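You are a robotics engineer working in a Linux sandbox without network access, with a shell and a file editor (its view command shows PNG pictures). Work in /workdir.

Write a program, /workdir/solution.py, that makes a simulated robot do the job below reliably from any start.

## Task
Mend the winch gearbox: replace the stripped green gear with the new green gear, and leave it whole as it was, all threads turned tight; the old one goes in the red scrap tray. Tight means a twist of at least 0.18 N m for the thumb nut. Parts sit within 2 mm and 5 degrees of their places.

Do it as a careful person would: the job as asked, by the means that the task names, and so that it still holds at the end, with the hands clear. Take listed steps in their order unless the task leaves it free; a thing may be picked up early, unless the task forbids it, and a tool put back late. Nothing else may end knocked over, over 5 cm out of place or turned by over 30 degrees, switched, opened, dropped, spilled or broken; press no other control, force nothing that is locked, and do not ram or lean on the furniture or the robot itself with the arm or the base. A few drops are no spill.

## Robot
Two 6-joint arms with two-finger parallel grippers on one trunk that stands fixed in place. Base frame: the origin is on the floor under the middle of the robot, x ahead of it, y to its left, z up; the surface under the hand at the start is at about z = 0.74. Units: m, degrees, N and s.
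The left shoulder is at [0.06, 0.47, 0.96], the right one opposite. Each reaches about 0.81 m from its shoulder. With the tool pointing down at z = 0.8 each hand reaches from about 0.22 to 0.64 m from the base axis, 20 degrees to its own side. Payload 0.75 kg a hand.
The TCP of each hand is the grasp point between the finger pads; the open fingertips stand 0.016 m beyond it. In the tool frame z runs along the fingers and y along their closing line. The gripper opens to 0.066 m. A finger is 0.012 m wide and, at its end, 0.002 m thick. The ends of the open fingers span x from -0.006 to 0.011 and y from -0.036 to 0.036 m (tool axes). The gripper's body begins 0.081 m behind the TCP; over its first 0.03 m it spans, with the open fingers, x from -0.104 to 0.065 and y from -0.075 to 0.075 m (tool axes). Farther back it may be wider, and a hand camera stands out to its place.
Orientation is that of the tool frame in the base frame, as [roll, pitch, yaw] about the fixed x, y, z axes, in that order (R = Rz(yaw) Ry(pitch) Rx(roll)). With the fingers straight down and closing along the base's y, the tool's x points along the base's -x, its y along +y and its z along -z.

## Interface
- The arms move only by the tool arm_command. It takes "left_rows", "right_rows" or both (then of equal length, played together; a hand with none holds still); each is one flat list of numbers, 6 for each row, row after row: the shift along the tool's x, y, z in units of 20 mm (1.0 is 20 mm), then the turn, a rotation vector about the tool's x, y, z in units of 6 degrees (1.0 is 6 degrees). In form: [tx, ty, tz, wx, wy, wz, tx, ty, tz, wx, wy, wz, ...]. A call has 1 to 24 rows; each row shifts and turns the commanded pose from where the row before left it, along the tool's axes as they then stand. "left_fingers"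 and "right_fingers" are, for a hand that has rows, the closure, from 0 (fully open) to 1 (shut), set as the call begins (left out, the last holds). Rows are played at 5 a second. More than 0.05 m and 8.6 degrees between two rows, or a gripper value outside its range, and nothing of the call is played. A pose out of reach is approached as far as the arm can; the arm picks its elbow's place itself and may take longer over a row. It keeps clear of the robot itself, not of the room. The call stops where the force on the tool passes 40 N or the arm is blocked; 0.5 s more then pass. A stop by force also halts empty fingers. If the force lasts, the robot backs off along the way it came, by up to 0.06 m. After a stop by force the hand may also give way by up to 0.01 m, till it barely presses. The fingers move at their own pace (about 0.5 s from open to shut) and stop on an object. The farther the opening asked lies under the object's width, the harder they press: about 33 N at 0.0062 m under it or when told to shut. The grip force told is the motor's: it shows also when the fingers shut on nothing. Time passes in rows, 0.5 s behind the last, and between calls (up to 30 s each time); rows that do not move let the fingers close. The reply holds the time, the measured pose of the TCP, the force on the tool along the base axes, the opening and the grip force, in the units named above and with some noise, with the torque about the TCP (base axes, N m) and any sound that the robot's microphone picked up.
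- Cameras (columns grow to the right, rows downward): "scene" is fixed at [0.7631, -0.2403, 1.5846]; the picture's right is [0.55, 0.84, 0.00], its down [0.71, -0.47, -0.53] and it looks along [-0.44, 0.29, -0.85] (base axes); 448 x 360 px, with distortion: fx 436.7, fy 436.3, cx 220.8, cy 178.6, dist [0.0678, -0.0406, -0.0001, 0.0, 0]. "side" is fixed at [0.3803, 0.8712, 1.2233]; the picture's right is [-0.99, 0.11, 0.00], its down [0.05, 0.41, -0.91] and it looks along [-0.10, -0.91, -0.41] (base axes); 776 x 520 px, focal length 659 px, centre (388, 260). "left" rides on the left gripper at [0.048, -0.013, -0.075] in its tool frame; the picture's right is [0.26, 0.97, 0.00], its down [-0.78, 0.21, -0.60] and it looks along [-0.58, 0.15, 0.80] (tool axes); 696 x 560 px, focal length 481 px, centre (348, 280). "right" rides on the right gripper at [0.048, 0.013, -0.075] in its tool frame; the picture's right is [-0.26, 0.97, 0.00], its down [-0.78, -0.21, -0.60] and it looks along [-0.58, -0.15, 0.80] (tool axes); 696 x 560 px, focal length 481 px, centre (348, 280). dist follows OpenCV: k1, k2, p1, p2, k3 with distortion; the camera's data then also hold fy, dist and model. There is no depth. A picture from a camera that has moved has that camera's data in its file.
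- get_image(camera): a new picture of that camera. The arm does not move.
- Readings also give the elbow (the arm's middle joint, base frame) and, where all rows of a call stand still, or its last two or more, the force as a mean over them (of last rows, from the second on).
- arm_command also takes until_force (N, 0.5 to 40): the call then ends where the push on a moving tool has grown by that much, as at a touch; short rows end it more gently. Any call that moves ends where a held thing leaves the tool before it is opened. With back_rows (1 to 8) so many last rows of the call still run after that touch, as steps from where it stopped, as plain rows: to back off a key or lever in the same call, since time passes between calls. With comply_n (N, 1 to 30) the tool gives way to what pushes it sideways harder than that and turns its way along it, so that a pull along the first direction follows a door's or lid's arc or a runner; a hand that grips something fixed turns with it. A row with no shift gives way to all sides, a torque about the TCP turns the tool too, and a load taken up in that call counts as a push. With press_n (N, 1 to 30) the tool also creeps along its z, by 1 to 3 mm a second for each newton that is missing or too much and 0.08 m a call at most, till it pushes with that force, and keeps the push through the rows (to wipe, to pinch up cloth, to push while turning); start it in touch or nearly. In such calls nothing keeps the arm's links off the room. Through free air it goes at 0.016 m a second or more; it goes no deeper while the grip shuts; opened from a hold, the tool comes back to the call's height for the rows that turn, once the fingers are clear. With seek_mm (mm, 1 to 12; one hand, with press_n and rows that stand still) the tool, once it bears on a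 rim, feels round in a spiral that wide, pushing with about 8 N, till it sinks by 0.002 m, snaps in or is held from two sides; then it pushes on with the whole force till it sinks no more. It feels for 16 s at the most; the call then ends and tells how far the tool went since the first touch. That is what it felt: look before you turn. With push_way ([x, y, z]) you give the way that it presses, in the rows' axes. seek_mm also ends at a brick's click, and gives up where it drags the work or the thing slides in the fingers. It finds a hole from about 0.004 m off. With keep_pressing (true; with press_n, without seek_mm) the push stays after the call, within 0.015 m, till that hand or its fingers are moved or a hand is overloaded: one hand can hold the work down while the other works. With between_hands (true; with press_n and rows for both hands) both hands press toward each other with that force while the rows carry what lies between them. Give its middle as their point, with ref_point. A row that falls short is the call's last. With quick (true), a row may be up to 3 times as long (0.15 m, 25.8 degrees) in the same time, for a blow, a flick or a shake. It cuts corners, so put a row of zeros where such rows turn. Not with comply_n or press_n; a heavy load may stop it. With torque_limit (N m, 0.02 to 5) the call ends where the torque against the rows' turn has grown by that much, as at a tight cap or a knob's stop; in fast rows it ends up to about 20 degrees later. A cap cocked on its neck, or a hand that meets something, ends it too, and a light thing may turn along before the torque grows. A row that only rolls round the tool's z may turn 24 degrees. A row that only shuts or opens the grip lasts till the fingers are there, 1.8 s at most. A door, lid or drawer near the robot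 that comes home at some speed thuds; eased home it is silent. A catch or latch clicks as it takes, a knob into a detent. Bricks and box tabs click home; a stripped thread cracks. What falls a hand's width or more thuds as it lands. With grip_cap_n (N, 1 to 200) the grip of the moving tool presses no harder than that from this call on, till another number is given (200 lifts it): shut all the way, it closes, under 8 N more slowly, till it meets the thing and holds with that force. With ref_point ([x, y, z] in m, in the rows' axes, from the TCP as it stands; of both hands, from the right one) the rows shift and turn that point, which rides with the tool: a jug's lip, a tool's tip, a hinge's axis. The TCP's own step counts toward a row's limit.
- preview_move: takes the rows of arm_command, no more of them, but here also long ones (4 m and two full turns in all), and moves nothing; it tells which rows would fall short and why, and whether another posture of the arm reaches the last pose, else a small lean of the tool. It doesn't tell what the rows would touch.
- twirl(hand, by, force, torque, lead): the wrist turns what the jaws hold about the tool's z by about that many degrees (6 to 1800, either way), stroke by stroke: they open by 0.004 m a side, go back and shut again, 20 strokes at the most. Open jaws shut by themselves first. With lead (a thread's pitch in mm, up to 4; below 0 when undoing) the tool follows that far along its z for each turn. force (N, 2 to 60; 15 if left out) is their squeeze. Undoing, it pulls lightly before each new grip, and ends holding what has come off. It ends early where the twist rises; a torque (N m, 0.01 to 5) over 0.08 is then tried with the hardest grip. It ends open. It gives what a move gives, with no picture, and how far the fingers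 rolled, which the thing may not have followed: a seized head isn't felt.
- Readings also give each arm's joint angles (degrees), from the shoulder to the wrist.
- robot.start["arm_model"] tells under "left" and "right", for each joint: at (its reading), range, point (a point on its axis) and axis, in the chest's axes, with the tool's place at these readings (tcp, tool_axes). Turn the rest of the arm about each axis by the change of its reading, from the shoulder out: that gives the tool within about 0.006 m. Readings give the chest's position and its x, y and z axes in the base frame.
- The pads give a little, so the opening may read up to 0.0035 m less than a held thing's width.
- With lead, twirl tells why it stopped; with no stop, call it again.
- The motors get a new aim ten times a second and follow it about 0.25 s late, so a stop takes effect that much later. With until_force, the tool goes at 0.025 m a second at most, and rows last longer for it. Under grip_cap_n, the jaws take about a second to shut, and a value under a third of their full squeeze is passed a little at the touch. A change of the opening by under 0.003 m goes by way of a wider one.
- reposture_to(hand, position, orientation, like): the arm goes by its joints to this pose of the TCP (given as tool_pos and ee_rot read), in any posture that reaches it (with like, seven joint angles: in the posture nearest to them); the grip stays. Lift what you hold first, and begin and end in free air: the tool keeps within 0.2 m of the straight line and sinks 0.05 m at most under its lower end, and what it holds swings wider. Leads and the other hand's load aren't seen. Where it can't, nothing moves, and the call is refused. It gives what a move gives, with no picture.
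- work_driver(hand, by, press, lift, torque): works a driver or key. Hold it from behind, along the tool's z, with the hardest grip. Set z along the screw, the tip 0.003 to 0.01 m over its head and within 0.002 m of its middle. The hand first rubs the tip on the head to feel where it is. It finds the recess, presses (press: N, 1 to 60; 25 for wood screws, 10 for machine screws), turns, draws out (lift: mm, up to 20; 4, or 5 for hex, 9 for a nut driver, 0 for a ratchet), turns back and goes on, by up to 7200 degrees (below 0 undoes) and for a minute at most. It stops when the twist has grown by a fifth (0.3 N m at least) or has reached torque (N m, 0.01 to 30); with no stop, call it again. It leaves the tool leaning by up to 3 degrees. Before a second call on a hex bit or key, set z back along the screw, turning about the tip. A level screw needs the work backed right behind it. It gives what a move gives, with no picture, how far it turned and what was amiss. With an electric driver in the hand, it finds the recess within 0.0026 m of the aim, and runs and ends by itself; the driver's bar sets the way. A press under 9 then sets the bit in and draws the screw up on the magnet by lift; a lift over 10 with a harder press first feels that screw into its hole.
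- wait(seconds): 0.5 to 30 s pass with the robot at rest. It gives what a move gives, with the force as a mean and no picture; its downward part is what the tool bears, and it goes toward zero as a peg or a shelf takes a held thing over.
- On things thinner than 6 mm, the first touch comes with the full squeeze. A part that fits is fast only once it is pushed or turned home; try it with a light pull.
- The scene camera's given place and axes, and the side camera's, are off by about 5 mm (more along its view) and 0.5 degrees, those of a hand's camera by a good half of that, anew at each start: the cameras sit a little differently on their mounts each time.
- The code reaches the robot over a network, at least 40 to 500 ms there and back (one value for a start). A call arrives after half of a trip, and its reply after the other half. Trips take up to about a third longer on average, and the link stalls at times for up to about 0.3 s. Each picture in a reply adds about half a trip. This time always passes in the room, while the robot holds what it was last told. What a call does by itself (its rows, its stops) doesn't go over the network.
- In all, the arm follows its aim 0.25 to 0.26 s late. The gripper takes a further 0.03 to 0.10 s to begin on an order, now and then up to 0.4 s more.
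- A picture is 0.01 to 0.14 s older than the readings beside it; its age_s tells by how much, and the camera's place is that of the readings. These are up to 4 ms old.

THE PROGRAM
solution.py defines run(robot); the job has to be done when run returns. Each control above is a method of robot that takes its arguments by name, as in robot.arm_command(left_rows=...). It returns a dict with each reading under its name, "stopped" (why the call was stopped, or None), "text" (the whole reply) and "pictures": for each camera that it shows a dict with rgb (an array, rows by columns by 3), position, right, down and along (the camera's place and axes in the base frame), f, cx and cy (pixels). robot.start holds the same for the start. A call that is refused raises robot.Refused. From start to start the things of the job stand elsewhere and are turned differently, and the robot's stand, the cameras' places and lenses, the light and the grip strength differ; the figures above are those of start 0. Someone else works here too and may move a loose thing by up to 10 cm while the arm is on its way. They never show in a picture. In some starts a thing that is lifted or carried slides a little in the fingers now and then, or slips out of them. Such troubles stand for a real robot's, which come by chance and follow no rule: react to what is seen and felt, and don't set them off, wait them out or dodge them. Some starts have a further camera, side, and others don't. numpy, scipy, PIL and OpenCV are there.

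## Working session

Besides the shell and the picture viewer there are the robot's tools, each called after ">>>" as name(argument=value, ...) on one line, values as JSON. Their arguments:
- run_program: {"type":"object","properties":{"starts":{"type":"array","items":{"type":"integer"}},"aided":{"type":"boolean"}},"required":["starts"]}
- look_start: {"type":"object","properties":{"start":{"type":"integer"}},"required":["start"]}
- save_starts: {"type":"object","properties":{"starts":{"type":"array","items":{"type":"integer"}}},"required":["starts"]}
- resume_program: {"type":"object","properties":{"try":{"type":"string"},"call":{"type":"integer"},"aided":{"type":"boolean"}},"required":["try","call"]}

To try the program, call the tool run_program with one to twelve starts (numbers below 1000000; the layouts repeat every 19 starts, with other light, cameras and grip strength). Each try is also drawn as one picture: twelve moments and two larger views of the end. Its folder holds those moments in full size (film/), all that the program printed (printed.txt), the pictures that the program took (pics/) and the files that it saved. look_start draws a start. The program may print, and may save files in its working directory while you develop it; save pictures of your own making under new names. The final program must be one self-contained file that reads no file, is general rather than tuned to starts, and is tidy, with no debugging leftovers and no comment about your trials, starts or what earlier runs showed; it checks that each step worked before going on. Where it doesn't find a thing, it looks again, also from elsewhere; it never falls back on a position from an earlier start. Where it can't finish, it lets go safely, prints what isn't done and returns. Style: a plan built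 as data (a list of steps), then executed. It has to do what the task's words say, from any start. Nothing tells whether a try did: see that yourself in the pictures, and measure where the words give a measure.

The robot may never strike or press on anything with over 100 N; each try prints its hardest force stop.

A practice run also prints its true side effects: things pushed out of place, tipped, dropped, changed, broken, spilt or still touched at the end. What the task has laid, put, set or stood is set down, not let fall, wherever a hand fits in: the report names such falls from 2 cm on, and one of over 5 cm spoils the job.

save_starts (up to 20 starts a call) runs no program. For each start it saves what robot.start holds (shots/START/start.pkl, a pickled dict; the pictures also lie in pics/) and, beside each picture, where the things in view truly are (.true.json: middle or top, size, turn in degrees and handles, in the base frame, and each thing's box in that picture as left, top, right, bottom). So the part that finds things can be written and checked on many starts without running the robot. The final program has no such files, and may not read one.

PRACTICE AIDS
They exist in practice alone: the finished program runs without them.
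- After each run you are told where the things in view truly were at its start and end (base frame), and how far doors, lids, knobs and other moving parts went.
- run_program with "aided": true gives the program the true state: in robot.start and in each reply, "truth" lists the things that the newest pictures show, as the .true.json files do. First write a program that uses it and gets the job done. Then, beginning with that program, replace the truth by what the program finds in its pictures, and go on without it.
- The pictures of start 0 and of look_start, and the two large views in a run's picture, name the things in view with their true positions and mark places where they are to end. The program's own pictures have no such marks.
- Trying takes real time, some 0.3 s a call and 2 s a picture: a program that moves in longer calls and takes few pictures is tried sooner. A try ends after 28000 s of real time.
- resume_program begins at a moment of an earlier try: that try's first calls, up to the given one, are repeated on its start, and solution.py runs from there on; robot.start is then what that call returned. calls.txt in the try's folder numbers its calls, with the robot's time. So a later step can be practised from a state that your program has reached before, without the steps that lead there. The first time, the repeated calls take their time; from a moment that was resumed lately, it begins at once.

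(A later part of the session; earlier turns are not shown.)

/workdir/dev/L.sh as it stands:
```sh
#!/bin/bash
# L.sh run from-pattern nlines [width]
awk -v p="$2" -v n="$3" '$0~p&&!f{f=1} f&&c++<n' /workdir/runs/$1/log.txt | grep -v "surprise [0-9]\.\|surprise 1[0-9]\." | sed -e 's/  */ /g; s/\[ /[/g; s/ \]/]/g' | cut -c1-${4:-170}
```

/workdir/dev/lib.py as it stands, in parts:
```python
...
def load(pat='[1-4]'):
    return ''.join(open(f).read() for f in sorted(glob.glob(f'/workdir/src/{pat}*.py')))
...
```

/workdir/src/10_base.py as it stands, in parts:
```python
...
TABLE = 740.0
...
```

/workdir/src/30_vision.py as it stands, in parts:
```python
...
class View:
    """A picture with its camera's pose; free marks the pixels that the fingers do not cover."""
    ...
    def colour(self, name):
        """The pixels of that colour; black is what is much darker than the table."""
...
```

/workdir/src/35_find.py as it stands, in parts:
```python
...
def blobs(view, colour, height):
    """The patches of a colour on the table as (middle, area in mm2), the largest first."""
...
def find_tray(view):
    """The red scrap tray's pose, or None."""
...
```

View /workdir/dev/m.png

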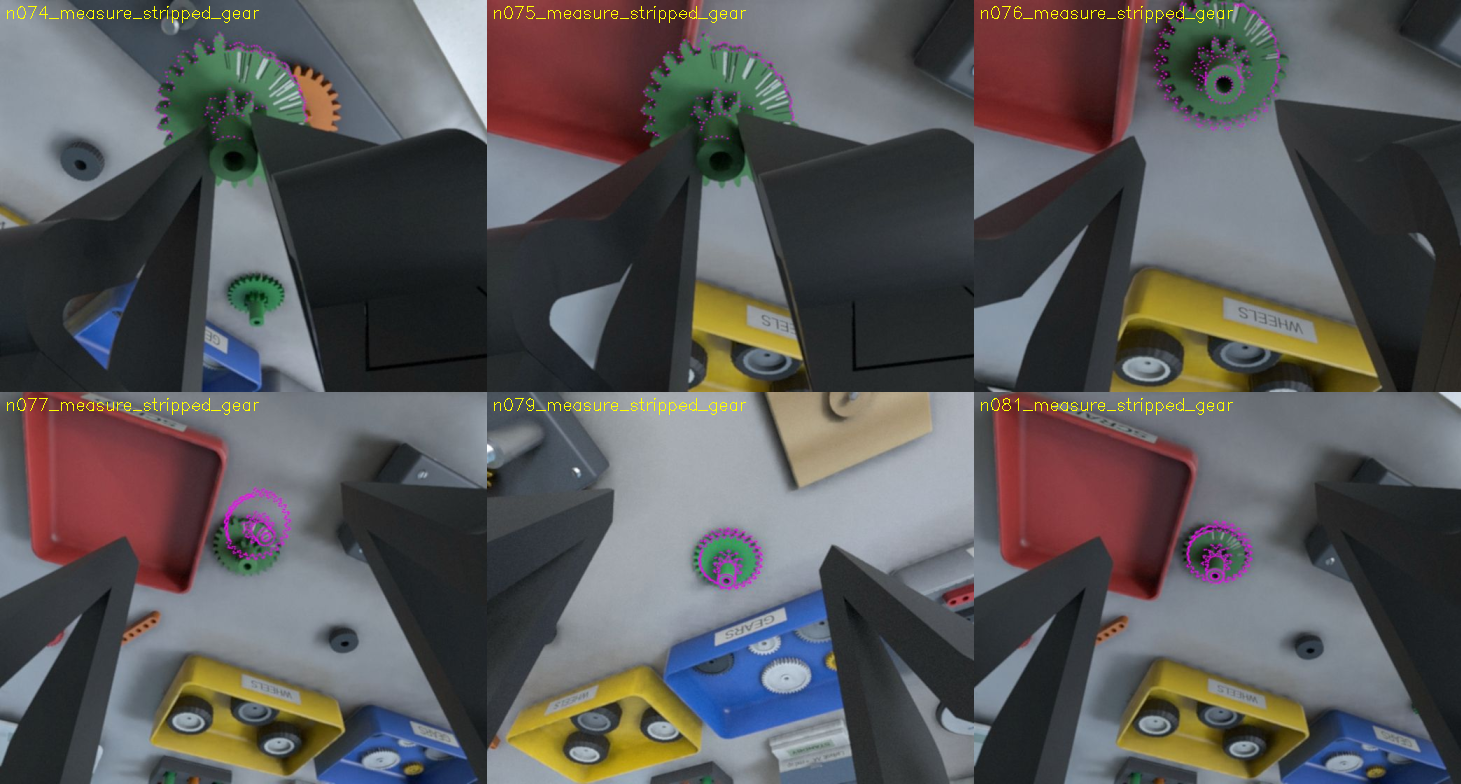

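```bash
cd /workdir && cat dev/lib.py && python3 - <<'E'
import json,glob
for s in range(0,38):
    fs=glob.glob(f'shots/{s}/**/*scene*.true.json',recursive=True)
    d=json.load(open(fs[0]))
    if s==0: print(type(d), (d if isinstance(d,list) else d.keys()) and [t for t in (d if isinstance(d,list) else d['things'])][:2])
    L=d if isinstance(d,list) else d['things']
    for t in L:
        if 'scrap' in t['name']: print(s,t['name'],{k:v for k,v in t.items() if k not in('name','box')})
E
```

```text
import glob,pickle,time,sys,json,os
def load(pat='[1-4]'):
    return ''.join(open(f).read() for f in sorted(glob.glob(f'/workdir/src/{pat}*.py')))
def truth(s):
    T={}
    for f in sorted(glob.glob(f'/workdir/shots/{s}/pics/*.true.json')):
        d=json.load(open(f)); d=d if isinstance(d,list) else d.get('things',d)
        for t in d: T[t['name']]=t
    return T
<class 'dict'> [{'name': 'gearbox case', 'centre': [0.437, 0.046, 0.786], 'size': [0.23, 0.08, 0.093], 'yaw': -113.0, 'tilt': 0, 'foot_top_z': [0.74, 0.833], 'box': [194, 187, 308, 242]}, {'name': 'orange gear', 'centre': [0.444, 0.063, 0.795], 'size': [0.055, 0.056, 0.043], 'yaw': -113.0, 'tilt': 0, 'foot_top_z': [0.774, 0.817], 'box': [251, 201, 273, 220]}]
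0 winch scrap {'top': [0.438, -0.162, 0.744], 'size': [0.114, 0.114], 'yaw': -102.0}
0 red scrap tray {'centre': [0.438, -0.162, 0.755], 'size': [0.12, 0.12, 0.03], 'yaw': -102.0, 'tilt': 0, 'foot_top_z': [0.74, 0.77]}
1 winch scrap {'top': [0.414, -0.369, 0.744], 'size': [0.114, 0.114], 'yaw': -110.0}
1 red scrap tray {'centre': [0.414, -0.369, 0.755], 'size': [0.12, 0.12, 0.03], 'yaw': -110.0, 'tilt': 0, 'foot_top_z': [0.74, 0.77]}
2 winch scrap {'top': [0.38, -0.191, 0.744], 'size': [0.114, 0.114], 'yaw': -95.0}
2 red scrap tray {'centre': [0.38, -0.191, 0.755], 'size': [0.12, 0.12, 0.03], 'yaw': -95.0, 'tilt': 0, 'foot_top_z': [0.74, 0.77]}
3 winch scrap {'top': [0.482, -0.299, 0.744], 'size': [0.114, 0.114], 'yaw': -89.0}
3 red scrap tray {'centre': [0.482, -0.299, 0.755], 'size': [0.12, 0.12, 0.03], 'yaw': -89.0, 'tilt': 0, 'foot_top_z': [0.74, 0.77]}
4 winch scrap {'top': [0.466, -0.357, 0.744], 'size': [0.114, 0.114], 'yaw': -81.0}
4 red scrap tray {'centre': [0.466, -0.357, 0.755], 'size': [0.12, 0.12, 0.03], 'yaw': -81.0, 'tilt': 0, 'foot_top_z': [0.74, 0.77]}
5 winch scrap {'top': [0.317, -0.166, 0.744], 'size': [0.114, 0.114], 'yaw': 50.0}
6 winch scrap {'top': [0.37, -0.293, 0.744], 'size': [0.114, 0.114], 'yaw': -122.0}
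6 red scrap tray {'centre': [0.37, -0.293, 0.755], 'size': [0.12, 0.12, 0.03], 'yaw': -122.0, 'tilt': 0, 'foot_top_z': [0.74, 0.77]}
7 winch scrap {'top': [0.365, -0.288, 0.744], 'size': [0.114, 0.114], 'yaw': -81.0}
7 red scrap tray {'centre': [0.365, -0.288, 0.755], 'size': [0.12, 0.12, 0.03], 'yaw': -81.0, 'tilt': 0, 'foot_top_z': [0.74, 0.77]}
8 winch scrap {'top': [0.354, -0.342, 0.744], 'size': [0.114, 0.114], 'yaw': -62.0}
8 red scrap tray {'centre': [0.354, -0.342, 0.755], 'size': [0.12, 0.12, 0.03], 'yaw': -62.0, 'tilt': 0, 'foot_top_z': [0.74, 0.77]}
9 winch scrap {'top': [0.41, -0.366, 0.744], 'size': [0.114, 0.114], 'yaw': -83.0}
9 red scrap tray {'centre': [0.41, -0.366, 0.755], 'size': [0.12, 0.12, 0.03], 'yaw': -83.0, 'tilt': 0, 'foot_top_z': [0.74, 0.77]}
10 winch scrap {'top': [0.366, -0.189, 0.744], 'size': [0.114, 0.114], 'yaw': -76.0}
10 red scrap tray {'centre': [0.366, -0.189, 0.755], 'size': [0.12, 0.12, 0.03], 'yaw': -76.0, 'tilt': 0, 'foot_top_z': [0.74, 0.77]}
11 winch scrap {'top': [0.479, -0.28, 0.744], 'size': [0.114, 0.114], 'yaw': -87.0}
11 red scrap tray {'centre': [0.479, -0.28, 0.755], 'size': [0.12, 0.12, 0.03], 'yaw': -87.0, 'tilt': 0, 'foot_top_z': [0.74, 0.77]}
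12 winch scrap {'top': [0.41, -0.373, 0.744], 'size': [0.114, 0.114], 'yaw': -81.0}
12 red scrap tray {'centre': [0.41, -0.373, 0.755], 'size': [0.12, 0.12, 0.03], 'yaw': -81.0, 'tilt': 0, 'foot_top_z': [0.74, 0.77]}
13 winch scrap {'top': [0.359, -0.26, 0.744], 'size': [0.114, 0.114], 'yaw': -106.0}
13 red scrap tray {'centre': [0.359, -0.26, 0.755], 'size': [0.12, 0.12, 0.03], 'yaw': -106.0, 'tilt': 0, 'foot_top_z': [0.74, 0.77]}
14 winch scrap {'top': [0.343, -0.188, 0.744], 'size': [0.114, 0.114], 'yaw': 179.0}
14 red scrap tray {'centre': [0.343, -0.188, 0.755], 'size': [0.12, 0.12, 0.03], 'yaw': 179.0, 'tilt': 0, 'foot_top_z': [0.74, 0.77]}
15 winch scrap {'top': [0.395, -0.274, 0.744], 'size': [0.114, 0.114], 'yaw': 103.0}
15 red scrap tray {'centre': [0.395, -0.274, 0.755], 'size': [0.12, 0.12, 0.03], 'yaw': 103.0, 'tilt': 0, 'foot_top_z': [0.74, 0.77]}
16 winch scrap {'top': [0.373, -0.178, 0.744], 'size': [0.114, 0.114], 'yaw': 150.0}
16 red scrap tray {'centre': [0.373, -0.178, 0.755], 'size': [0.12, 0.12, 0.03], 'yaw': 150.0, 'tilt': 0, 'foot_top_z': [0.74, 0.77]}
17 winch scrap {'top': [0.408, -0.305, 0.744], 'size': [0.114, 0.114], 'yaw': -59.0}
17 red scrap tray {'centre': [0.408, -0.305, 0.755], 'size': [0.12, 0.12, 0.03], 'yaw': -59.0, 'tilt': 0, 'foot_top_z': [0.74, 0.77]}
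18 winch scrap {'top': [0.369, -0.222, 0.744], 'size': [0.114, 0.114], 'yaw': -127.0}
18 red scrap tray {'centre': [0.369, -0.222, 0.755], 'size': [0.12, 0.12, 0.03], 'yaw': -127.0, 'tilt': 0, 'foot_top_z': [0.74, 0.77]}
19 winch scrap {'top': [0.438, -0.162, 0.744], 'size': [0.114, 0.114], 'yaw': -102.0}
19 red scrap tray {'centre': [0.438, -0.162, 0.755], 'size': [0.12, 0.12, 0.03], 'yaw': -102.0, 'tilt': 0, 'foot_top_z': [0.74, 0.77]}
20 winch scrap {'top': [0.414, -0.369, 0.744], 'size': [0.114, 0.114], 'yaw': -110.0}
20 red scrap tray {'centre': [0.414, -0.369, 0.755], 'size': [0.12, 0.12, 0.03], 'yaw': -110.0, 'tilt': 0, 'foot_top_z': [0.74, 0.77]}
21 winch scrap {'top': [0.38, -0.191, 0.744], 'size': [0.114, 0.114], 'yaw': -95.0}
21 red scrap tray {'centre': [0.38, -0.191, 0.755], 'size': [0.12, 0.12, 0.03], 'yaw': -95.0, 'tilt': 0, 'foot_top_z': [0.74, 0.77]}
22 winch scrap {'top': [0.482, -0.299, 0.744], 'size': [0.114, 0.114], 'yaw': -89.0}
22 red scrap tray {'centre': [0.482, -0.299, 0.755], 'size': [0.12, 0.12, 0.03], 'yaw': -89.0, 'tilt': 0, 'foot_top_z': [0.74, 0.77]}
23 winch scrap {'top': [0.466, -0.357, 0.744], 'size': [0.114, 0.114], 'yaw': -81.0}
23 red scrap tray {'centre': [0.466, -0.357, 0.755], 'size': [0.12, 0.12, 0.03], 'yaw': -81.0, 'tilt': 0, 'foot_top_z': [0.74, 0.77]}
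24 winch scrap {'top': [0.317, -0.166, 0.744], 'size': [0.114, 0.114], 'yaw': 50.0}
24 red scrap tray {'centre': [0.317, -0.166, 0.755], 'size': [0.12, 0.12, 0.03], 'yaw': 50.0, 'tilt': 0, 'foot_top_z': [0.74, 0.77]}
25 winch scrap {'top': [0.37, -0.293, 0.744], 'size': [0.114, 0.114], 'yaw': -122.0}
25 red scrap tray {'centre': [0.37, -0.293, 0.755], 'size': [0.12, 0.12, 0.03], 'yaw': -122.0, 'tilt': 0, 'foot_top_z': [0.74, 0.77]}
26 winch scrap {'top': [0.365, -0.288, 0.744], 'size': [0.114, 0.114], 'yaw': -81.0}
26 red scrap tray {'centre': [0.365, -0.288, 0.755], 'size': [0.12, 0.12, 0.03], 'yaw': -81.0, 'tilt': 0, 'foot_top_z': [0.74, 0.77]}
27 winch scrap {'top': [0.354, -0.342, 0.744], 'size': [0.114, 0.114], 'yaw': -62.0}
28 winch scrap {'top': [0.41, -0.366, 0.744], 'size': [0.114, 0.114], 'yaw': -83.0}
28 red scrap tray {'centre': [0.41, -0.366, 0.755], 'size': [0.12, 0.12, 0.03], 'yaw': -83.0, 'tilt': 0, 'foot_top_z': [0.74, 0.77]}
29 winch scrap {'top': [0.366, -0.189, 0.744], 'size': [0.114, 0.114], 'yaw': -77.0}
29 red scrap tray {'centre': [0.366, -0.189, 0.755], 'size': [0.12, 0.12, 0.03], 'yaw': -77.0, 'tilt': 0, 'foot_top_z': [0.74, 0.77]}
30 winch scrap {'top': [0.479, -0.28, 0.744], 'size': [0.114, 0.114], 'yaw': -87.0}
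30 red scrap tray {'centre': [0.479, -0.28, 0.755], 'size': [0.12, 0.12, 0.03], 'yaw': -87.0, 'tilt': 0, 'foot_top_z': [0.74, 0.77]}
31 winch scrap {'top': [0.41, -0.373, 0.744], 'size': [0.114, 0.114], 'yaw': -81.0}
31 red scrap tray {'centre': [0.41, -0.373, 0.755], 'size': [0.12, 0.12, 0.03], 'yaw': -81.0, 'tilt': 0, 'foot_top_z': [0.74, 0.77]}
32 winch scrap {'top': [0.359, -0.26, 0.744], 'size': [0.114, 0.114], 'yaw': -106.0}
33 winch scrap {'top': [0.343, -0.188, 0.744], 'size': [0.114, 0.114], 'yaw': 179.0}
33 red scrap tray {'centre': [0.343, -0.188, 0.755], 'size': [0.12, 0.12, 0.03], 'yaw': 179.0, 'tilt': 0, 'foot_top_z': [0.74, 0.77]}
34 winch scrap {'top': [0.395, -0.274, 0.744], 'size': [0.114, 0.114], 'yaw': 103.0}
34 red scrap tray {'centre': [0.395, -0.274, 0.755], 'size': [0.12, 0.12, 0.03], 'yaw': 103.0, 'tilt': 0, 'foot_top_z': [0.74, 0.77]}
35 winch scrap {'top': [0.373, -0.178, 0.744], 'size': [0.114, 0.114], 'yaw': 150.0}
35 red scrap tray {'centre': [0.373, -0.178, 0.755], 'size': [0.12, 0.12, 0.03], 'yaw': 150.0, 'tilt': 0, 'foot_top_z': [0.74, 0.77]}
36 winch scrap {'top': [0.408, -0.305, 0.744], 'size': [0.114, 0.114], 'yaw': -59.0}
36 red scrap tray {'centre': [0.408, -0.305, 0.755], 'size': [0.12, 0.12, 0.03], 'yaw': -59.0, 'tilt': 0, 'foot_top_z': [0.74, 0.77]}
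37 winch scrap {'top': [0.369, -0.222, 0.744], 'size': [0.114, 0.114], 'yaw': -127.0}
37 red scrap tray {'centre': [0.369, -0.222, 0.755], 'size': [0.12, 0.12, 0.03], 'yaw': -127.0, 'tilt': 0, 'foot_top_z': [0.74, 0.77]}
```

```bash
cd /workdir && cat > dev/ev.py <<'E'
import pickle,sys,os
os.environ['OMP_NUM_THREADS']='1'
sys.path.insert(0,'/workdir/dev')
from lib import *
import numpy as np, cv2
np.set_printoptions(precision=2, suppress=True, linewidth=200)
def events(run):
    out=[]
    with open(f'/workdir/runs/{run}/events.pkl','rb') as f:
        while f.peek(1): out.append(pickle.load(f))
    return out
def pic(e,name=None):
    ps=e[2]['pictures']; p=ps[name] if name else list(ps.values())[0]
    return dict(p,rgb=cv2.imdecode(p['rgb'],1) if p['rgb'].ndim<3 else p['rgb'])
def say(*a): pass
def note(*a,**k): pass
def note_map(*a,**k): pass
def rel(*a): return ''
E
cat > dev/q1.py <<'E'
from ev import *
exec(load('[1-6]'))
E=events('023_start7')
ims=[]
for i,e in enumerate(E):
    if e[0]=='get_image' and e[1]['camera'] in('scene','side') and i<230:
        v=View(pic(e)); p=find_tray(v); print(i,e[1],None if p is None else p[:3,3],[(m,a) for m,a in blobs(v,'red',TABLE+15)[:2]])
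        im=v.rgb[...,::-1].copy(); m=im.copy(); m[v.colour('red')]=(255,255,0)
        ims.append(cv2.resize(np.vstack([im,m]),(448,720)))
cv2.imwrite('/workdir/dev/m.png',np.hstack(ims[:4]))
E
cd dev && python3 q1.py
```

```text
1 {'camera': 'scene'} [ 373.94 -285.62  740.  ] [(array([ 378.44, -285.62,  755.  ]), np.float64(14784.0)), (array([560.  , 342.82, 755.  ]), np.float64(2000.0))]
5 {'camera': 'scene'} [ 354.9  -225.08  740.  ] [(array([ 365.4 , -256.58,  755.  ]), np.float64(6896.0)), (array([ 535.45, -341.27,  755.  ]), np.float64(1408.0))]
206 {'camera': 'scene'} None [(array([ 378.77, -244.24,  755.  ]), np.float64(4720.0)), (array([560.19, 341.54, 755.  ]), np.float64(2000.0))]
207 {'camera': 'side'} [ 383.74 -323.67  740.  ] [(array([ 374.74, -293.67,  755.  ]), np.float64(20800.0)), (array([ 525.73, -317.36,  755.  ]), np.float64(1888.0))]
211 {'camera': 'scene'} None [(array([ 377.54, -244.45,  755.  ]), np.float64(4736.0)), (array([560.  , 343.26, 755.  ]), np.float64(1984.0))]
212 {'camera': 'side'} [ 383.68 -323.68  740.  ] [(array([ 374.68, -293.68,  755.  ]), np.float64(20832.0)), (array([ 525.73, -317.36,  755.  ]), np.float64(1888.0))]
216 {'camera': 'scene'} [ 368.32 -209.42  740.  ] [(array([ 377.32, -245.42,  755.  ]), np.float64(4912.0)), (array([560.  , 342.82, 755.  ]), np.float64(2000.0))]
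229 {'camera': 'scene'} [ 374.23 -290.39  740.  ] [(array([ 378.73, -288.89,  755.  ]), np.float64(14816.0)), (array([560.13, 342.3 , 755.  ]), np.float64(2032.0))]
```

View /workdir/dev/m.png

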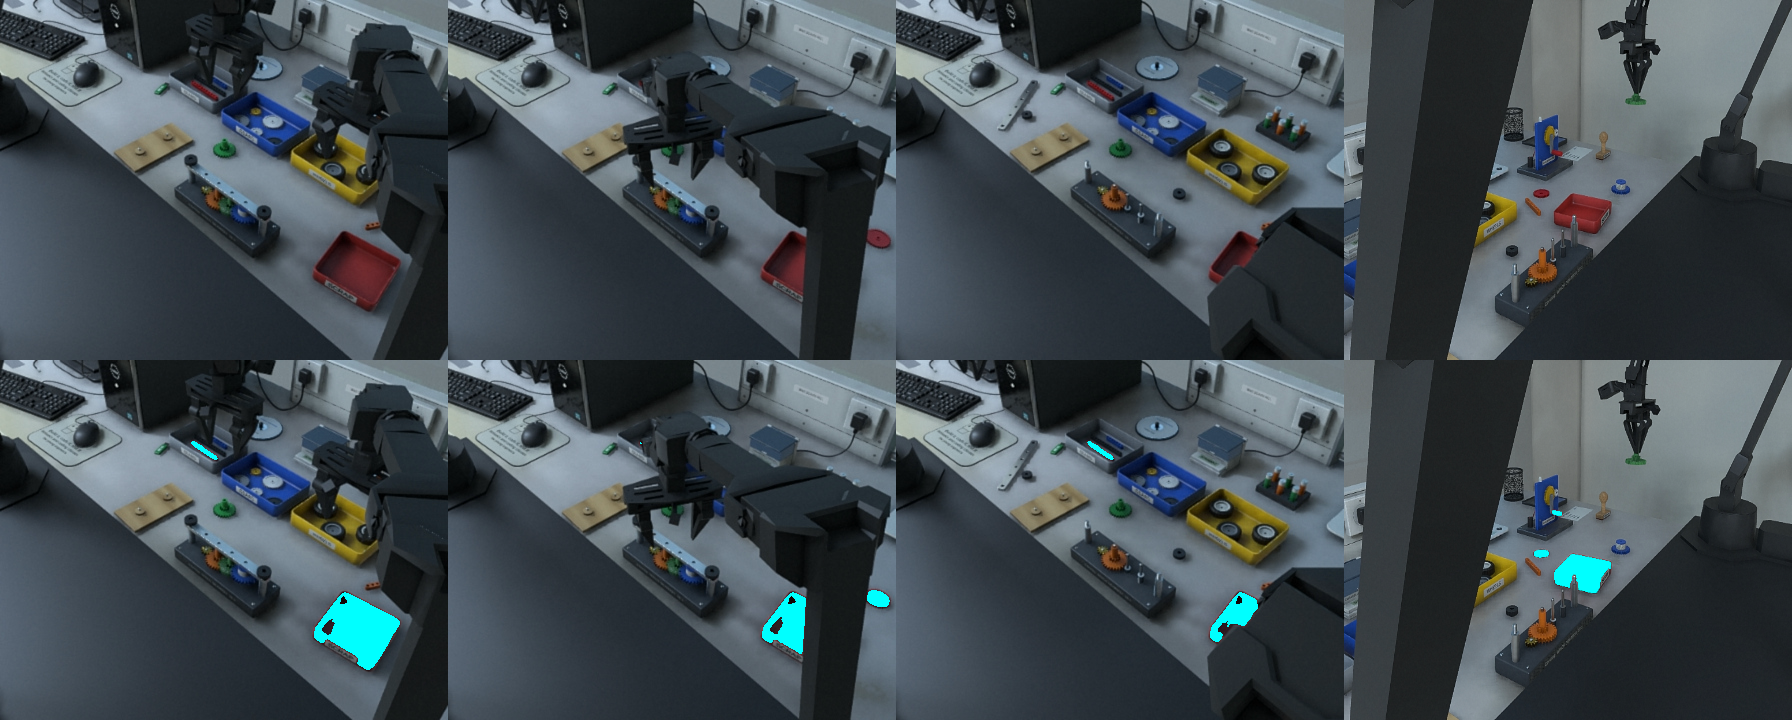

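```bash
cd /workdir && dev/L.sh 023_start7 "CHECKPOINT.*step 10" 135 175 | grep -v "^ truth"
```

```text
CHECKPOINT 324 step 10 fit the new gear clock 648 cpu 27
n127_measure_new_gear call 327 score 0.27 n 321 [1.74 1.15 0.93] [0. 1.66 0.1]
n128_measure_new_gear call 327 score 0.27 n 321 [0. -0.01 -0.02] [0.1 -0.07 0.22]
choice new gear right cost 0.3
relay inf None
take new gear right lean 0 roll 4 [368.72 -199.01 740.92] tilt 2
n129_measure_new_gear call 329 score 0.34 n 328 [1.4 1.7 -1.12] [-0.77 -0.86 -1.02]
 shut 12.5 F [-2.2 -3.2 4.5]
n130_measure_new_gear call 333 score 0.26 n 160 [-0.15 0.08 -0.84] [0.22 -0.41 0.99]
n131_measure_new_gear call 333 score 0.32 n 166 [-0.97 -0.15 -0.01] [1.85 -3.58 1.7]
 in hand [-0.5 -0.26 37.8] [3.74 0.92 -57.17] open 12.5 rel [156.04 77.83 -9.79] tilt [0.94 -2.44] yaw 91.0
n132_sight_right call 335 score 0.46 n 168 [0.25 0.56 -0.01] [-0.15 -0.05 -0.12]
n133_measure_new_gear call 335 score 0.30 n 166 [0. -0.08 -0.08] [0.37 -0.17 0.51]
 in hand [-0.57 -0.3 37.88] [4.15 0.87 -57.14] open 12.5 rel [-0.01 -1.14 65.7] tilt [-0.66 -0.13] yaw 105.4
 aimed rel [1.18 0.02 41.87] tilt [-0.77 -0.49] yaw 105.2
 touched rel [-0.95 0.28 36.32] tilt [-0.43 -0.75] yaw 105.3 F [2.3 3.2 3.5]
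 sunk rel [-0.22 0.26 6.1] tilt [-0.96 -0.57] yaw 105.4
 wiggled rel [-0.89 0.81 -0.99] tilt [-0.49 -0.88] yaw 106.0
n134_sight_right call 344 score 0.44 n 134 [-0.56 -0.9 0.46] [0.02 -0.16 -0.09]
n135_measure_new_gear call 344 score 0.36 n 167 [-0.11 -0.22 0.07] [2.15 -0.65 0.58]
 in hand [-0.96 -0.15 37.78] [6.33 0.31 -56.94] open 12.7 rel [-0.4 0.48 -0.76] tilt [1.67 -1.54] yaw 106.6
n136_sight_right call 348 score 0.48 n 355 [0.25 -0.03 0.03] [0.09 0.02 -0.03]
n137_measure_new_gear call 348 score 0.38 n 331 [-0.15 -0.44 0.45] [-0.75 1.33 1.66]
 mounted True rel [0.26 -0.08 -0.32] tilt [0.95 -0.17] yaw 108.3
CHECKPOINT 348 step 11 fit the drum gear clock 689 cpu 28
n138_measure_drum_gear call 350 score 0.41 n 283 [0.14 -0.08 2.1] [1.88 2.61 -0.56]
n139_measure_drum_gear call 350 score 0.41 n 283 [-0.06 0.04 0.13] [0.03 0.01 -0.26]
choice drum gear right cost 0.5
relay inf None
take drum gear right lean 0 roll 4 [354.48 -493.66 742.24] tilt 3
n140_measure_drum_gear call 352 score 0.49 n 296 [2.83 -0.57 -2.23] [-2.2 -1.13 0.04]
 call 353 arm_command {'right_fingers': 0.36363636363636365} -> stopped in row 8 (right hand): the force on the tool passed its limit at 47 N (the readings are from after the 
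TROUBLE fit the drum gear the right hand was stopped: stopped in row 8 (right hand): the force on the tool passed its limit at 47 N (the readings are from after the stop); the
n141_measure_drum_gear call 357 score 0.39 n 283 [-0.71 0.21 2.91] [2.14 2.77 -0.41]
n142_measure_drum_gear call 357 score 0.39 n 283 [-0.07 0.02 0.12] [-0.05 0.06 -0.09]
choice drum gear right cost 0.6
relay inf None
take drum gear right lean 0 roll 4 [360.44 -494.93 743.05] tilt 4
n143_measure_drum_gear call 359 score 0.47 n 302 [3.13 -0.91 -3.02] [-2.17 -1.39 0.22]
 shut 28.5 F [-3. 0.3 3.8]
n144_measure_drum_gear call 367 score 0.46 n 183 [1.35 -0.03 0.04] [0.09 -0.98 -0.82]
 in hand [-0.63 0.16 30.49] [0.59 -0.67 -57.29] open 28.5 rel [418.28 73.77 -17.55] tilt [0.16 0.34] yaw 89.2
n145_sight_right call 370 score 0.40 n 155 [-0.09 -0.36 0.16] [-0.01 0.03 0.02]
n146_measure_drum_gear call 370 score 0.50 n 182 [-0.04 0.11 0.01] [0.64 -0.14 0.35]
 in hand [-0.84 0.28 30.47] [1.22 -0.86 -57.28] open 28.5 rel [3.91 1.12 53.84] tilt [-0.37 -0.48] yaw 150.3
 aimed rel [0.43 1.1 34.45] tilt [-0.86 -0.09] yaw 150.4
 touched rel [0.69 0.19 24.73] tilt [-0.86 -0.16] yaw 150.7 F [1.3 3.4 4.1]
 sunk rel [0.39 0.02 3.01] tilt [-0.93 -0.2] yaw 150.6
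 wiggled rel [0.3 0.44 -1.06] tilt [-0.73 -0.56] yaw 151.3
n147_sight_right call 379 score 0.48 n 135 [-0.22 -0.18 0.28] [-0.12 0.12 -0.11]
n148_measure_drum_gear call 379 score 0.46 n 176 [-0.15 -0.32 0.27] [-0.37 0.23 0.12]
 in hand [-0.39 0.26 30.21] [0.79 -0.89 -57.28] open 28.5 rel [0.92 0.01 -0.69] tilt [-1.11 -0.33] yaw 151.5
n149_sight_right call 383 score 0.46 n 579 [-0.02 0.25 0.31] [0.12 -0.11 -0.09]
n150_measure_drum_gear call 383 score 0.51 n 294 [-0.25 -0.31 1.13] [0.6 1.15 0.03]
 mounted True rel [1.1 -0.48 0.43] tilt [-0.5 0.82] yaw 151.5
CHECKPOINT 383 step 12 fit the bridge bar clock 758 cpu 30
n151_measure_bridge_bar call 386 score 0.55 n 311 [0.81 -0.41 0.34] [-1.19 -2.4 0.82]
n152_measure_bridge_bar call 386 score 0.55 n 311 [0.04 -0.01 -0.11] [-0.39 -0.23 -0.01]
choice bridge bar left cost 3.6
relay inf None
take bridge bar left lean 0 roll 36 [375.03 443.47 740.24] tilt 3
n153_measure_bridge_bar call 388 score 0.67 n 206 [-0.58 -0.37 2.13] [0.59 1.65 -0.29]
 shut 19.0 F [-1.2 -0.3 -0.5]
n154_measure_bridge_bar call 396 score 0.48 n 46 [0.75 -1.37 -0.5] [0.38 -0.27 -0.07]
 in hand [-0.92 -0.14 16.94] [0.19 0.01 -57.3] open 19.0 rel [-462.42 85.63 -42.35] tilt [-0.82 -0.76] yaw 120.8
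n155_sight_left call 399 score 0.47 n 173 [0.12 0.89 0.54] [-0.03 -0.02 -0.06]
n156_measure_bridge_bar call 399 score 0.64 n 56 [0.13 0.05 0.77] [0.14 -0.26 0.26]
 in hand [-0.85 0.01 16.17] [0.05 -0.25 -57.3] open 19.0 rel [-1.59 2.51 39.78] tilt [0.7 -0.63] yaw 0.5
 aimed rel [-0.96 -0.79 8.7] tilt [0.78 0.02] yaw 0.0
 touched rel [-0.31 -0.25 10.31] tilt [0.71 -0.09] yaw -0.0 F [-4. 9.7 -3.7]
 sunk rel [0.27 0.28 6.2] tilt [0.61 -0.16] yaw 0.1
 sunk rel [0.52 0.23 3.3] tilt [0.57 -0.17] yaw -0.0 F [1. -2.4 13.1]
n157_sight_left call 408 score 0.50 n 219 [-0.27 0.1 0.44] [-0.08 -0.18 -0.17]
n158_measure_bridge_bar call 408 score 0.71 n 57 [0.03 0.09 0.17] [-0.28 -0.05 0.16]
 in hand [-0.77 0.05 16.01] [0.34 -0.3 -57.29] open 19.0 rel [0.46 0.13 3.69] tilt [0.28 -0.24] yaw -0.0
 sunk rel [0.45 0.13 3.6] tilt [0.28 -0.24] yaw 0.1 F [2.2 -5.7 12.3]
n159_sight_left call 410 score 0.52 n 215 [-0.18 -0.02 0.22] [0.07 -0.23 0.02]
n160_measure_bridge_bar call 410 score 0.72 n 57 [-0.02 0.05 0.11] [-0.18 0.22 -0.04]
 in hand [-0.74 0.01 15.9] [0.51 -0.09 -57.29] open 19.0 rel [0.45 0.08 3.74] tilt [0.1 -0.03] yaw 0.0
 sunk rel [0.37 -0.02 3.73] tilt [0.12 -0.07] yaw -0.0 F [-1.6 1.6 6.]
n161_sight_left call 412 score 0.52 n 215 [-0.08 -0.02 0.19] [0.08 -0.18 0.15]
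n162_measure_bridge_bar call 412 score 0.72 n 56 [-0. 0.01 0.08] [-0.12 -0.2 -0.01]
 in hand [-0.73 0.02 15.82] [0.63 -0.29 -57.29] open 19.0 rel [0.4 0.06 3.84] tilt [0. -0.28] yaw 0.1
 sunk rel [0.4 0.1 3.84] tilt [0.02 -0.27] yaw 0.1 F [-1. 6.1 4.4]
n163_sight_left call 414 score 0.51 n 218 [-0.17 0.01 0.02] [0.1 -0.15 0.05]
n164_measure_bridge_bar call 414 score 0.71 n 54 [-0.01 -0.06 0.01] [-0.23 0.13 -0.05]
 in hand [-0.81 0. 15.81] [0.87 -0.15 -57.29] open 19.0 rel [0.43 0.02 3.79] tilt [-0.21 -0.14] yaw 0.0
TROUBLE fit the bridge bar the bridge bar did not go down to its seat | call 414
n165_sight_left call 419 score 0.45 n 153 [0.3 0.21 0.54] [-0.03 0. 0.08]
n166_measure_bridge_bar call 419 score 0.65 n 45 [-0.04 0.03 0.11] [-0.16 -0.31 -0.03]
 in hand [-0.78 -0.02 15.7] [1.02 -0.46 -57.28] open 19.0 rel [0.63 0.2 41.13] tilt [-0.1 -0.36] yaw 0.1
 aimed rel [-0.36 -0.44 18.15] tilt [-0.48 -0.87] yaw -0.1
 touched rel [1.37 0.57 15.77] tilt [-1.1 -1.22] yaw -0.1 F [1. -2.3 5.3]
 call 424 arm_command {'press_n': 5, 'push_way': [-0.05865510641925351, -0.013957242608558712, 0.9981807320659482], 'ref_point': [-0.000782419832641759, -2.0840037864843453e-0
 sought rel [0.27 0.16 1.03] tilt [-1.28 -1.31] yaw 0.0
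n167_sight_left call 425 score 0.50 n 217 [-0.23 -0.25 0.15] [0.07 -0.12 -0.18]
n168_measure_bridge_bar call 425 score 0.71 n 53 [-0.01 -0.06 -0.03] [0.45 0.34 -0.05]
 in hand [-0.81 -0.05 15.73] [0.58 -0.12 -57.29] open 19.0 rel [0.55 -0.01 1.04] tilt [-0.84 -0.97] yaw -0.2
 sunk rel [0.68 -0.08 1.] tilt [-0.88 -0.98] yaw -0.2 F [1.7 -1.2 3.5]
n169_sight_left call 427 score 0.51 n 215 [-0.02 0.17 0.24] [0.04 -0.12 0.16]
n170_measure_bridge_bar call 427 score 0.74 n 53 [0.03 -0.01 -0.11] [0.29 0.16 0.07]
 in hand [-0.81 -0.03 15.84] [0.29 0.04 -57.3] open 19.0 rel [0.54 0.02 0.97] tilt [-0.58 -0.82] yaw -0.1
 sunk rel [0.54 0.02 0.97] tilt [-0.58 -0.82] yaw -0.1 F [0. -0.3 2.7]
n171_sight_left call 429 score 0.52 n 214 [-0.06 -0.01 0.15] [0.01 -0.09 0.11]
n172_measure_bridge_bar call 429 score 0.72 n 56 [0.09 0.03 -0.36] [0.72 -0.04 0.18]
 in hand [-0.73 0.06 16.2] [-0.44 0. -57.29] open 19.0 rel [0.51 0.13 0.62] tilt [0.14 -0.87] yaw 0.2
n173_sight_left call 433 score 0.39 n 484 [-0.07 0.13 0.19] [0.07 -0.02 0.]
n174_measure_bridge_bar call 433 score 0.55 n 190 [-0.1 0.65 1.17] [0.39 0.42 -0.05]
 mounted True rel [-0.17 0. 1.79] tilt [0.53 -0.44] yaw 0.2
TROUBLE fit the bridge bar the bridge bar did not go down to its seat | call 433
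choice bridge bar left cost 1.2
relay inf None
take bridge bar left lean 0 roll -25 [291.51 -23.98 819.79] tilt 1
n175_sight_left call 437 score 0.43 n 671 [-0.17 0.09 -0.28] [0.02 0.03 0.03]
 shut 19.0 F [1.9 -2.8 2.6]
 call 444 arm_command {} -> stopped in row 9 (left hand): the held thing left the tool; the commanded pose is now the measured one ['clock: 861.9', 'stops so far: 1, the harde
```

```bash
cd /workdir/dev && cat > calls.py <<'E'
from ev import *
from scipy.spatial.transform import Rotation as Ro
run,a,b=sys.argv[1],int(sys.argv[2]),int(sys.argv[3]); off=int(sys.argv[4]) if len(sys.argv)>4 else 0
E=events(run)
for i in range(a,b+1):
    n,arg,r=E[i-off]
    if n=='get_image': print(i,'pic',arg['camera']); continue
    h='left' if 'left_rows' in arg or arg.get('hand')=='left' else 'right'
    rows=np.array(arg.get(h+'_rows',[0]*6)).reshape(-1,6)
    prev=[e[2] for e in E[:i-off] if h+'_tool_pos' in e[2]][-1]
    R=Ro.from_euler('xyz',prev[h+'_ee_rot'],degrees=True).as_matrix(); d=np.zeros(3); R0=R.copy()
    for w in rows: d+=R@w[:3]*20; R=R@Ro.from_rotvec(w[3:]*6,degrees=True).as_matrix()
    p=1000*np.array(r[h+'_tool_pos'])
    print(i,h[0],len(rows),'cmd',d.round(1),Ro.from_matrix(R@R0.T).as_rotvec(degrees=True).round(1),'mv',(p-1000*np.array(prev[h+'_tool_pos'])).round(1),'at',p.round(1),'F',np.array(r[h+'_force']),'w%.1f'%(1000*r[h+'_width']),'J',np.array(r[h+'_joint angles'])[[0,1,3,4,5,6]] if 'J' in os.environ else '','t%.1f'%r['clock'],{k:v for k,v in arg.items() if k in('press_n','seek_mm')} or '',(r.get('stopped') or '')[:60])
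E
J=1 python3 calls.py 023_start7 349 355 | sed 's/  */ /g'; J=1 python3 calls.py 023_start7 397 408| sed 's/  */ /g'
```

```text
349 r 18 cmd [ -19.4 -428.3 51.6] [ 1.2 -4. -62.8] mv [ -17.8 -423.5 50.9] at [ 270.2 -457.1 905.8] F [ 9.5 0.8 -0.9] w65.8 J [ 3.2 -19.8 141.4 0.4 58.3 5.9] t694.2 
350 pic right
351 r 9 cmd [ 85.7 -27.3 -107.2] [2.3 3.5 3.9] mv [ 83.5 -28.3 -105.1] at [ 353.7 -485.4 800.7] F [ 2.5 -0.1 4.2] w53.7 J [ -4.5 12.9 130. 3.4 40.7 -8. ] t697.4 
352 pic right
353 r 8 cmd [ 2.8 0.2 -33.7] [-2.3 -1.2 0.1] mv [ 7.7 3.2 -19.7] at [ 361.4 -482.2 781. ] F [ 1.7 -0.2 4.9] w41.5 J [ -2.8 16.2 130.5 1.3 34.5 -3.6] t700.4 stopped in row 8 (right hand): the force on the tool passed 
354 l 4 cmd [-0. -2. 4.7] [-0.6 -0.2 0.1] mv [-2.2 -2.6 0.6] at [ 299.6 471.3 1012.9] F [-1.3 -1.1 -6.2] w65.8 J [ -0.4 -19.7 119.3 0. 83.6 -2.1] t701.9 
355 r 24 cmd [ 9.2 -0.5 98.8] [-0.5 -2.4 -0.1] mv [ 3.5 0.8 92.5] at [ 364.7 -481.4 873.7] F [ 0.3 0.2 -7.6] w41.8 J [ -2.6 2. 125.8 0.9 52.7 -3.4] t707.5 
397 l 24 cmd [ -48.3 -324. 81.5] [ -1.4 1.9 -84.8] mv [ -47.7 -318.8 83.5] at [315.4 125.3 873.9] F [-6.4 9.4 -0.3] w19.0 J [54.3 23.6 93.8 -1.9 66.1 -1.1] t788.1 
398 l 10 cmd [ -20.9 -134. 0.3] [ 0.4 1.6 -34.6] mv [ -19.4 -134.6 -2.3] at [296. -9.3 871.6] F [-8.1 17. -2.1] w19.0 J [ 64.6 44.8 56.7 -2.2 82.4 -26. ] t790.9 
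399 pic left
400 l 8 cmd [ -2.7 1.9 -28.1] [ 0.1 0.8 -0.4] mv [ 0.2 -1.2 -23.1] at [296.2 -10.5 848.5] F [ 2.3 -4.5 4. ] w19.2 J [ 64.6 46.8 57.6 -2.1 79.9 -26.4] t794.0 
401 l 3 cmd [ 0.1 -0.2 4.7] [ 0.5 0.2 -0. ] mv [-2. 1.7 0.5] at [294.2 -8.8 849. ] F [-6.6 13.7 -0.4] w19.0 J [ 64.6 46.8 57.5 -1.9 80.6 -26.5] t795.4 
402 l 3 cmd [ 0.7 -1.5 -0.1] [-0.4 -0.2 -0.1] mv [ 0.5 -0.9 -0.2] at [294.7 -9.7 848.8] F [-2.8 6.7 0.1] w19.0 J [ 64.6 46.8 57.5 -1.9 80.4 -26.7] t796.8 
403 l 2 cmd [-0.3 -0.1 -0. ] [-0. 0.1 0.2] mv [ 0.1 -0.6 -0.2] at [294.8 -10.3 848.6] F [-3.8 8. -0.8] w19.0 J [ 64.6 47.1 57. -1.9 80.8 -26.7] t798.0 
404 l 3 cmd [-0.4 0.1 4.3] [-1.1 -0.3 -0.1] mv [-2. 0.4 -8.1] at [292.8 -9.9 840.5] F [ 8.8 -21.2 -2.6] w19.0 J [ 64.7 46.8 59.1 -1.6 78.4 -26.5] t799.3 
405 l 3 cmd [ 0.3 -1.9 -3.6] [ 0.3 -0.2 -0. ] mv [ 0.5 -0.6 1.6] at [293.3 -10.5 842.1] F [-4. 9.7 -3.7] w19.0 J [ 64.7 46.8 58.8 -1.7 78.6 -26.5] t800.7 
406 l 6 cmd [ -1.6 3.4 -16.5] [ 0.9 0.4 -0.1] mv [ 0.5 -0.5 -4.2] at [293.8 -11. 837.9] F [-0.1 -2. 4.2] w19.0 J [ 64.7 47.1 58.9 -1.7 78. -26.4] t802.7 
407 l 6 cmd [ 0.3 -0.7 -6.3] [-0.1 -0.1 0. ] mv [-0.1 -0.2 -2.8] at [293.7 -11.2 835.1] F [ 1. -2.4 13.1] w19.0 J [ 64.7 47.4 59.1 -1.7 77.5 -26.5] t804.6 
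408 pic left
```

```bash
cd /workdir && dev/L.sh 023_start4 "CHECKPOINT.*step 10" 130 150 | grep -v "^ truth\|sight"
```

```text
CHECKPOINT 316 step 10 fit the new gear clock 589 cpu 24
n098_measure_new_gear call 320 score 0.37 n 312 [1.02 -4.75 3.15] [18.35 1.42 1.05]
n099_measure_new_gear call 320 score 0.45 n 309 [0.03 0.15 -0.31] [2.78 1.41 0.7]
choice new gear right cost 17.2
relay inf None
take new gear right lean 27 roll -9 [456.35 165.37 744.] tilt 21
n100_measure_new_gear call 324 score 0.46 n 223 [2.85 -0.24 4.57] [-1.78 -0.82 -0.37]
TROUBLE fit the new gear the right hand cannot reach [458. 149. 785.] | call 324
n101_measure_new_gear call 330 score 0.38 n 308 [-0.09 -4.65 6.03] [15.52 -1.71 0.69]
n102_measure_new_gear call 330 score 0.38 n 306 [-0.01 0.17 0.05] [0.89 -0.14 0.89]
choice new gear left cost inf
relay 2.5 [372. 8.]
take new gear left lean 0 roll 9 [455.99 164.69 746.79] tilt 17
n103_measure_new_gear call 332 score 0.48 n 304 [2.88 -0.67 -0.98] [3.45 3.99 0.94]
 shut 13.0 F [-11.8 10.4 2.3]
n104_measure_new_gear call 339 score 0.48 n 170 [0.69 -0.07 0.54] [-1.49 -0.87 -0.89]
 in hand [-0.11 0.05 37.38] [2.2 0.26 -57.25] open 13.0 rel [-270.64 -48.59 -6.3] tilt [18.18 4.47] yaw 99.0
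n105_measure_new_gear call 341 score 0.47 n 168 [-0.12 0.15 0.67] [-0.21 -0.53 -0.8]
 in hand [-0.03 0.13 36.71] [2.65 -0.09 -57.23] open 13.0 rel [-104.31 -111.4 -0.93] tilt [-0.09 -0.89] yaw 66.9
 set down new gear [372. 8. 740.] height -1.0 F [-1.9 2.3 8.2]
n106_measure_new_gear call 347 score 0.49 n 326 [0.22 0.26 -0.68] [0.44 1.78 -1.2]
n107_measure_new_gear call 349 score 0.50 n 322 [6.27 -5.09 -6.46] [0.93 1.32 -0.]
n108_measure_new_gear call 349 score 0.49 n 322 [0.17 -0.13 -0.32] [0.06 0.05 -0.15]
choice new gear right cost 0.4
relay inf None
take new gear right lean 0 roll 4 [377.86 7.59 733.22] tilt 2
n109_measure_new_gear call 352 score 0.50 n 313 [-0.02 2.58 3.75] [-1.84 -1. 0.83]
 shut 0.0 F [5.2 9. 9.6]
TROUBLE fit the new gear the fingers missed the new gear | call 359
n110_measure_new_gear call 365 score 0.51 n 320 [5.86 -4.87 -6.08] [1.02 1.36 0.1]
n111_measure_new_gear call 365 score 0.50 n 320 [0.35 -0.31 -0.65] [0.1 0.07 0.19]
choice new gear right cost 0.4
relay inf None
take new gear right lean 0 roll 4 [380.96 10.84 733.27] tilt 2
n112_measure_new_gear call 368 score 0.51 n 322 [0.58 2.6 4.06] [-1.89 -0.99 0.13]
 shut 0.0 F [7. 8.4 10.3]
TROUBLE fit the new gear the fingers missed the new gear | call 375
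n113_measure_new_gear call 381 score 0.50 n 316 [5.38 -5.05 -4.54] [1.05 0.89 1.1]
n114_measure_new_gear call 381 score 0.50 n 316 [0.46 -0.4 -0.79] [0.1 0.15 0.35]
choice new gear right cost 0.4
relay inf None
take new gear right lean 0 roll 6 [392.7 8.66 734.68] tilt 2
n115_measure_new_gear call 384 score 0.53 n 326 [1.2 2.25 2.72] [-1.9 -0.68 0.06]
 shut 11.5 F [4.1 6.5 -0.7]
n116_measure_new_gear call 392 score 0.21 n 170 [0.27 0.47 -0.37] [0.76 -0.81 -0.48]
n117_measure_new_gear call 392 score 0.53 n 149 [1.99 1.9 1.38] [2.53 -1.05 -0.07]
 in hand [-6.29 -0.77 38.31] [3.6 0.88 -57.18] open 11.5 rel [-109.86 -90.84 -11.85] tilt [1.41 0.14] yaw 98.7
n119_measure_new_gear call 394 score 0.52 n 147 [-0.21 -0.09 0.73] [0.5 0.51 0.16]
 in hand [-6.07 -0.43 37.6] [3.68 0.17 -57.18] open 11.5 rel [-0.93 -4.22 62.84] tilt [0.73 1.18] yaw 89.7
 aimed rel [0.2 -1.45 43.11] tilt [0.69 0.55] yaw 89.7
 touched rel [-0.14 -0.03 37.97] tilt [1.07 0.47] yaw 89.4 F [-0.2 1.2 5.]
 sunk rel [0.06 0.1 7.15] tilt [1.44 0.39] yaw 89.1
 wiggled rel [-0.31 0.33 -0.44] tilt [1.34 0.25] yaw 89.7
n121_measure_new_gear call 403 score 0.53 n 149 [0.22 -0.02 0.1] [0.57 -1.06 -0.38]
 in hand [-6.52 -0.76 37.46] [4.78 0.66 -57.09] open 11.5 rel [-0.57 0.41 -0.19] tilt [2.03 -0.74] yaw 89.5
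n123_measure_new_gear call 407 score 0.57 n 322 [0.41 0.14 -0.65] [-1.53 0.88 -0.12]
 mounted True rel [-0.28 0.6 -0.85] tilt [0.4 -0.06] yaw 89.4
CHECKPOINT 407 step 11 fit the drum gear clock 765 cpu 31
n124_measure_drum_gear call 409 score 0.54 n 280 [0.92 -1.21 -0.1] [0.88 1.08 0.44]
n125_measure_drum_gear call 409 score 0.54 n 280 [0.01 -0.02 -0.03] [-0. -0.02 0.21]
choice drum gear right cost 0.2
relay inf None
take drum gear right lean 0 roll 1 [394.66 -669.04 739.87] tilt 1
n126_measure_drum_gear call 411 score 0.55 n 274 [1.86 -0.77 -0.07] [-0.19 -0.99 0.01]
 call 412 arm_command {'right_fingers': 0.36363636363636365} -> stopped in row 7 (right hand): the force on the tool passed its limit at 40 N (the rea
TROUBLE fit the drum gear the right hand was stopped: stopped in row 7 (right hand): the force on the tool passed its limit at 40 N (the readings are 
n127_measure_drum_gear call 416 score 0.54 n 278 [0.81 -0.81 0.43] [0.86 1.26 0.3]
n128_measure_drum_gear call 416 score 0.54 n 278 [-0.01 0.01 0.01] [-0.02 0.02 0.13]
choice drum gear right cost 0.2
relay inf None
take drum gear right lean 0 roll 2 [402.2 -677.3 740.45] tilt 2
n129_measure_drum_gear call 418 score 0.56 n 293 [1.61 -0.43 -0.89] [-0.03 -1.23 0.05]
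 shut 0.0 F [-1.6 -0.6 16.7]
 call 425 arm_command {'right_fingers': 0.36363636363636365} -> stopped in row 1 (right hand): the force on the tool passed its limit at 40 N (the rea
TROUBLE fit the drum gear the fingers missed the drum gear | call 425
n130_measure_drum_gear call 430 score 0.55 n 283 [0.65 -0.53 0.57] [1.02 0.98 0.21]
n131_measure_drum_gear call 430 score 0.55 n 283 [-0.01 0.01 0.02] [-0.02 0.01 0.1]
choice drum gear right cost 0.2
relay inf None
take drum gear right lean 0 roll -1 [418.85 -665.36 740.59] tilt 1
n132_measure_drum_gear call 432 score 0.55 n 291 [1.38 -0.63 -1.04] [-0.27 -0.98 0.06]
 shut 26.6 F [1.2 -1.1 1.9]
n133_measure_drum_gear call 438 score 0.58 n 168 [-0.24 -1.07 1.66] [-1.16 0.05 -0.03]
 in hand [-0.72 0.18 27.31] [0.82 -0.41 -57.29] open 26.6 rel [523.38 16.83 -19.2] tilt [-0.18 0.63] yaw 97.3
n135_measure_drum_gear call 441 score 0.59 n 167 [-0.29 -0.03 0.75] [0.53 0.12 0.15]
 in hand [-0.5 0.42 26.56] [1.05 -0.89 -57.28] open 26.6 rel [4.48 -2.26 50.9] tilt [-1.15 0.22] yaw 164.7
 aimed rel [2.89 0.28 34.13] tilt [-1.88 -0.51] yaw 165.3
 touched rel [3.61 1.54 31.27] tilt [-1.95 -1.08] yaw 165.3 F [3.3 2.7 14.7]
 call 448 arm_command {'press_n': 5, 'push_way': [0.0019382352318195212, 0.024497274276831946, 0.9996980178009712], 'ref_point': [-0.00049729635670382
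 sought rel [0.79 0.4 11.31] tilt [-2.33 -1.45] yaw 165.3
n137_measure_drum_gear call 449 score 0.60 n 167 [0.19 0.05 -0.63] [-0.05 0.47 -0.06]
 in hand [-0.6 0.43 27.19] [0.65 -1.15 -57.28] open 26.6 rel [0.84 0.47 10.36] tilt [-2.43 -1.] yaw 165.3
 sunk rel [0.88 0.75 8.41] tilt [-2.17 -1.14] yaw 165.3
 wiggled rel [0.91 0.85 5.25] tilt [-2.14 -1.04] yaw 165.3
n139_measure_drum_gear call 452 score 0.60 n 169 [-0.06 0.13 0.07] [0.54 0.06 0.24]
 in hand [-0.7 0.66 27.1] [0.94 -1.61 -57.27] open 26.6 rel [0.69 0.48 5.34] tilt [-1.6 -0.92] yaw 165.7
 wiggled rel [0.73 0.38 0.22] tilt [-1.68 -0.91] yaw 165.9
n141_measure_drum_gear call 454 score 0.60 n 162 [-0.02 -0.02 0.03] [0.33 0.32 -0.13]
 in hand [-0.65 0.76 27.07] [0.89 -2.06 -57.25] open 26.6 rel [0.74 0.45 0.24] tilt [-1.4 -0.55] yaw 165.7
n143_measure_drum_gear call 458 score 0.60 n 285 [0.07 -0.07 -0.89] [1.3 0.9 0.01]
 mounted True rel [0.55 0.3 -0.66] tilt [-0.22 0.51] yaw 165.7
CHECKPOINT 458 step 12 fit the bridge bar clock 855 cpu 34
n144_measure_bridge_bar call 460 score 0.79 n 311 [-0.64 0.78 0.26] [2. -2.32 -0.39]
n145_measure_bridge_bar call 460 score 0.79 n 311 [-0.05 0.04 0.15] [0.28 -0.22 0.01]
choice bridge bar right cost 3.4
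relay inf None
take bridge bar right lean 0 roll -27 [453.48 -605.03 740.42] tilt 3
n146_measure_bridge_bar call 462 score 0.73 n 209 [1.04 -0.54 0.05] [-3.47 3.15 0.02]
 shut 0.0 F [1.2 -0.9 11.9]
TROUBLE fit the bridge bar the fingers missed the bridge bar | call 469
n147_measure_bridge_bar call 475 score 0.77 n 311 [8.51 4.99 -0.5] [2.45 -3.92 8.22]
n148_measure_bridge_bar call 475 score 0.77 n 311 [-0.02 0.02 0.06] [0.41 -0.38 0.02]
```

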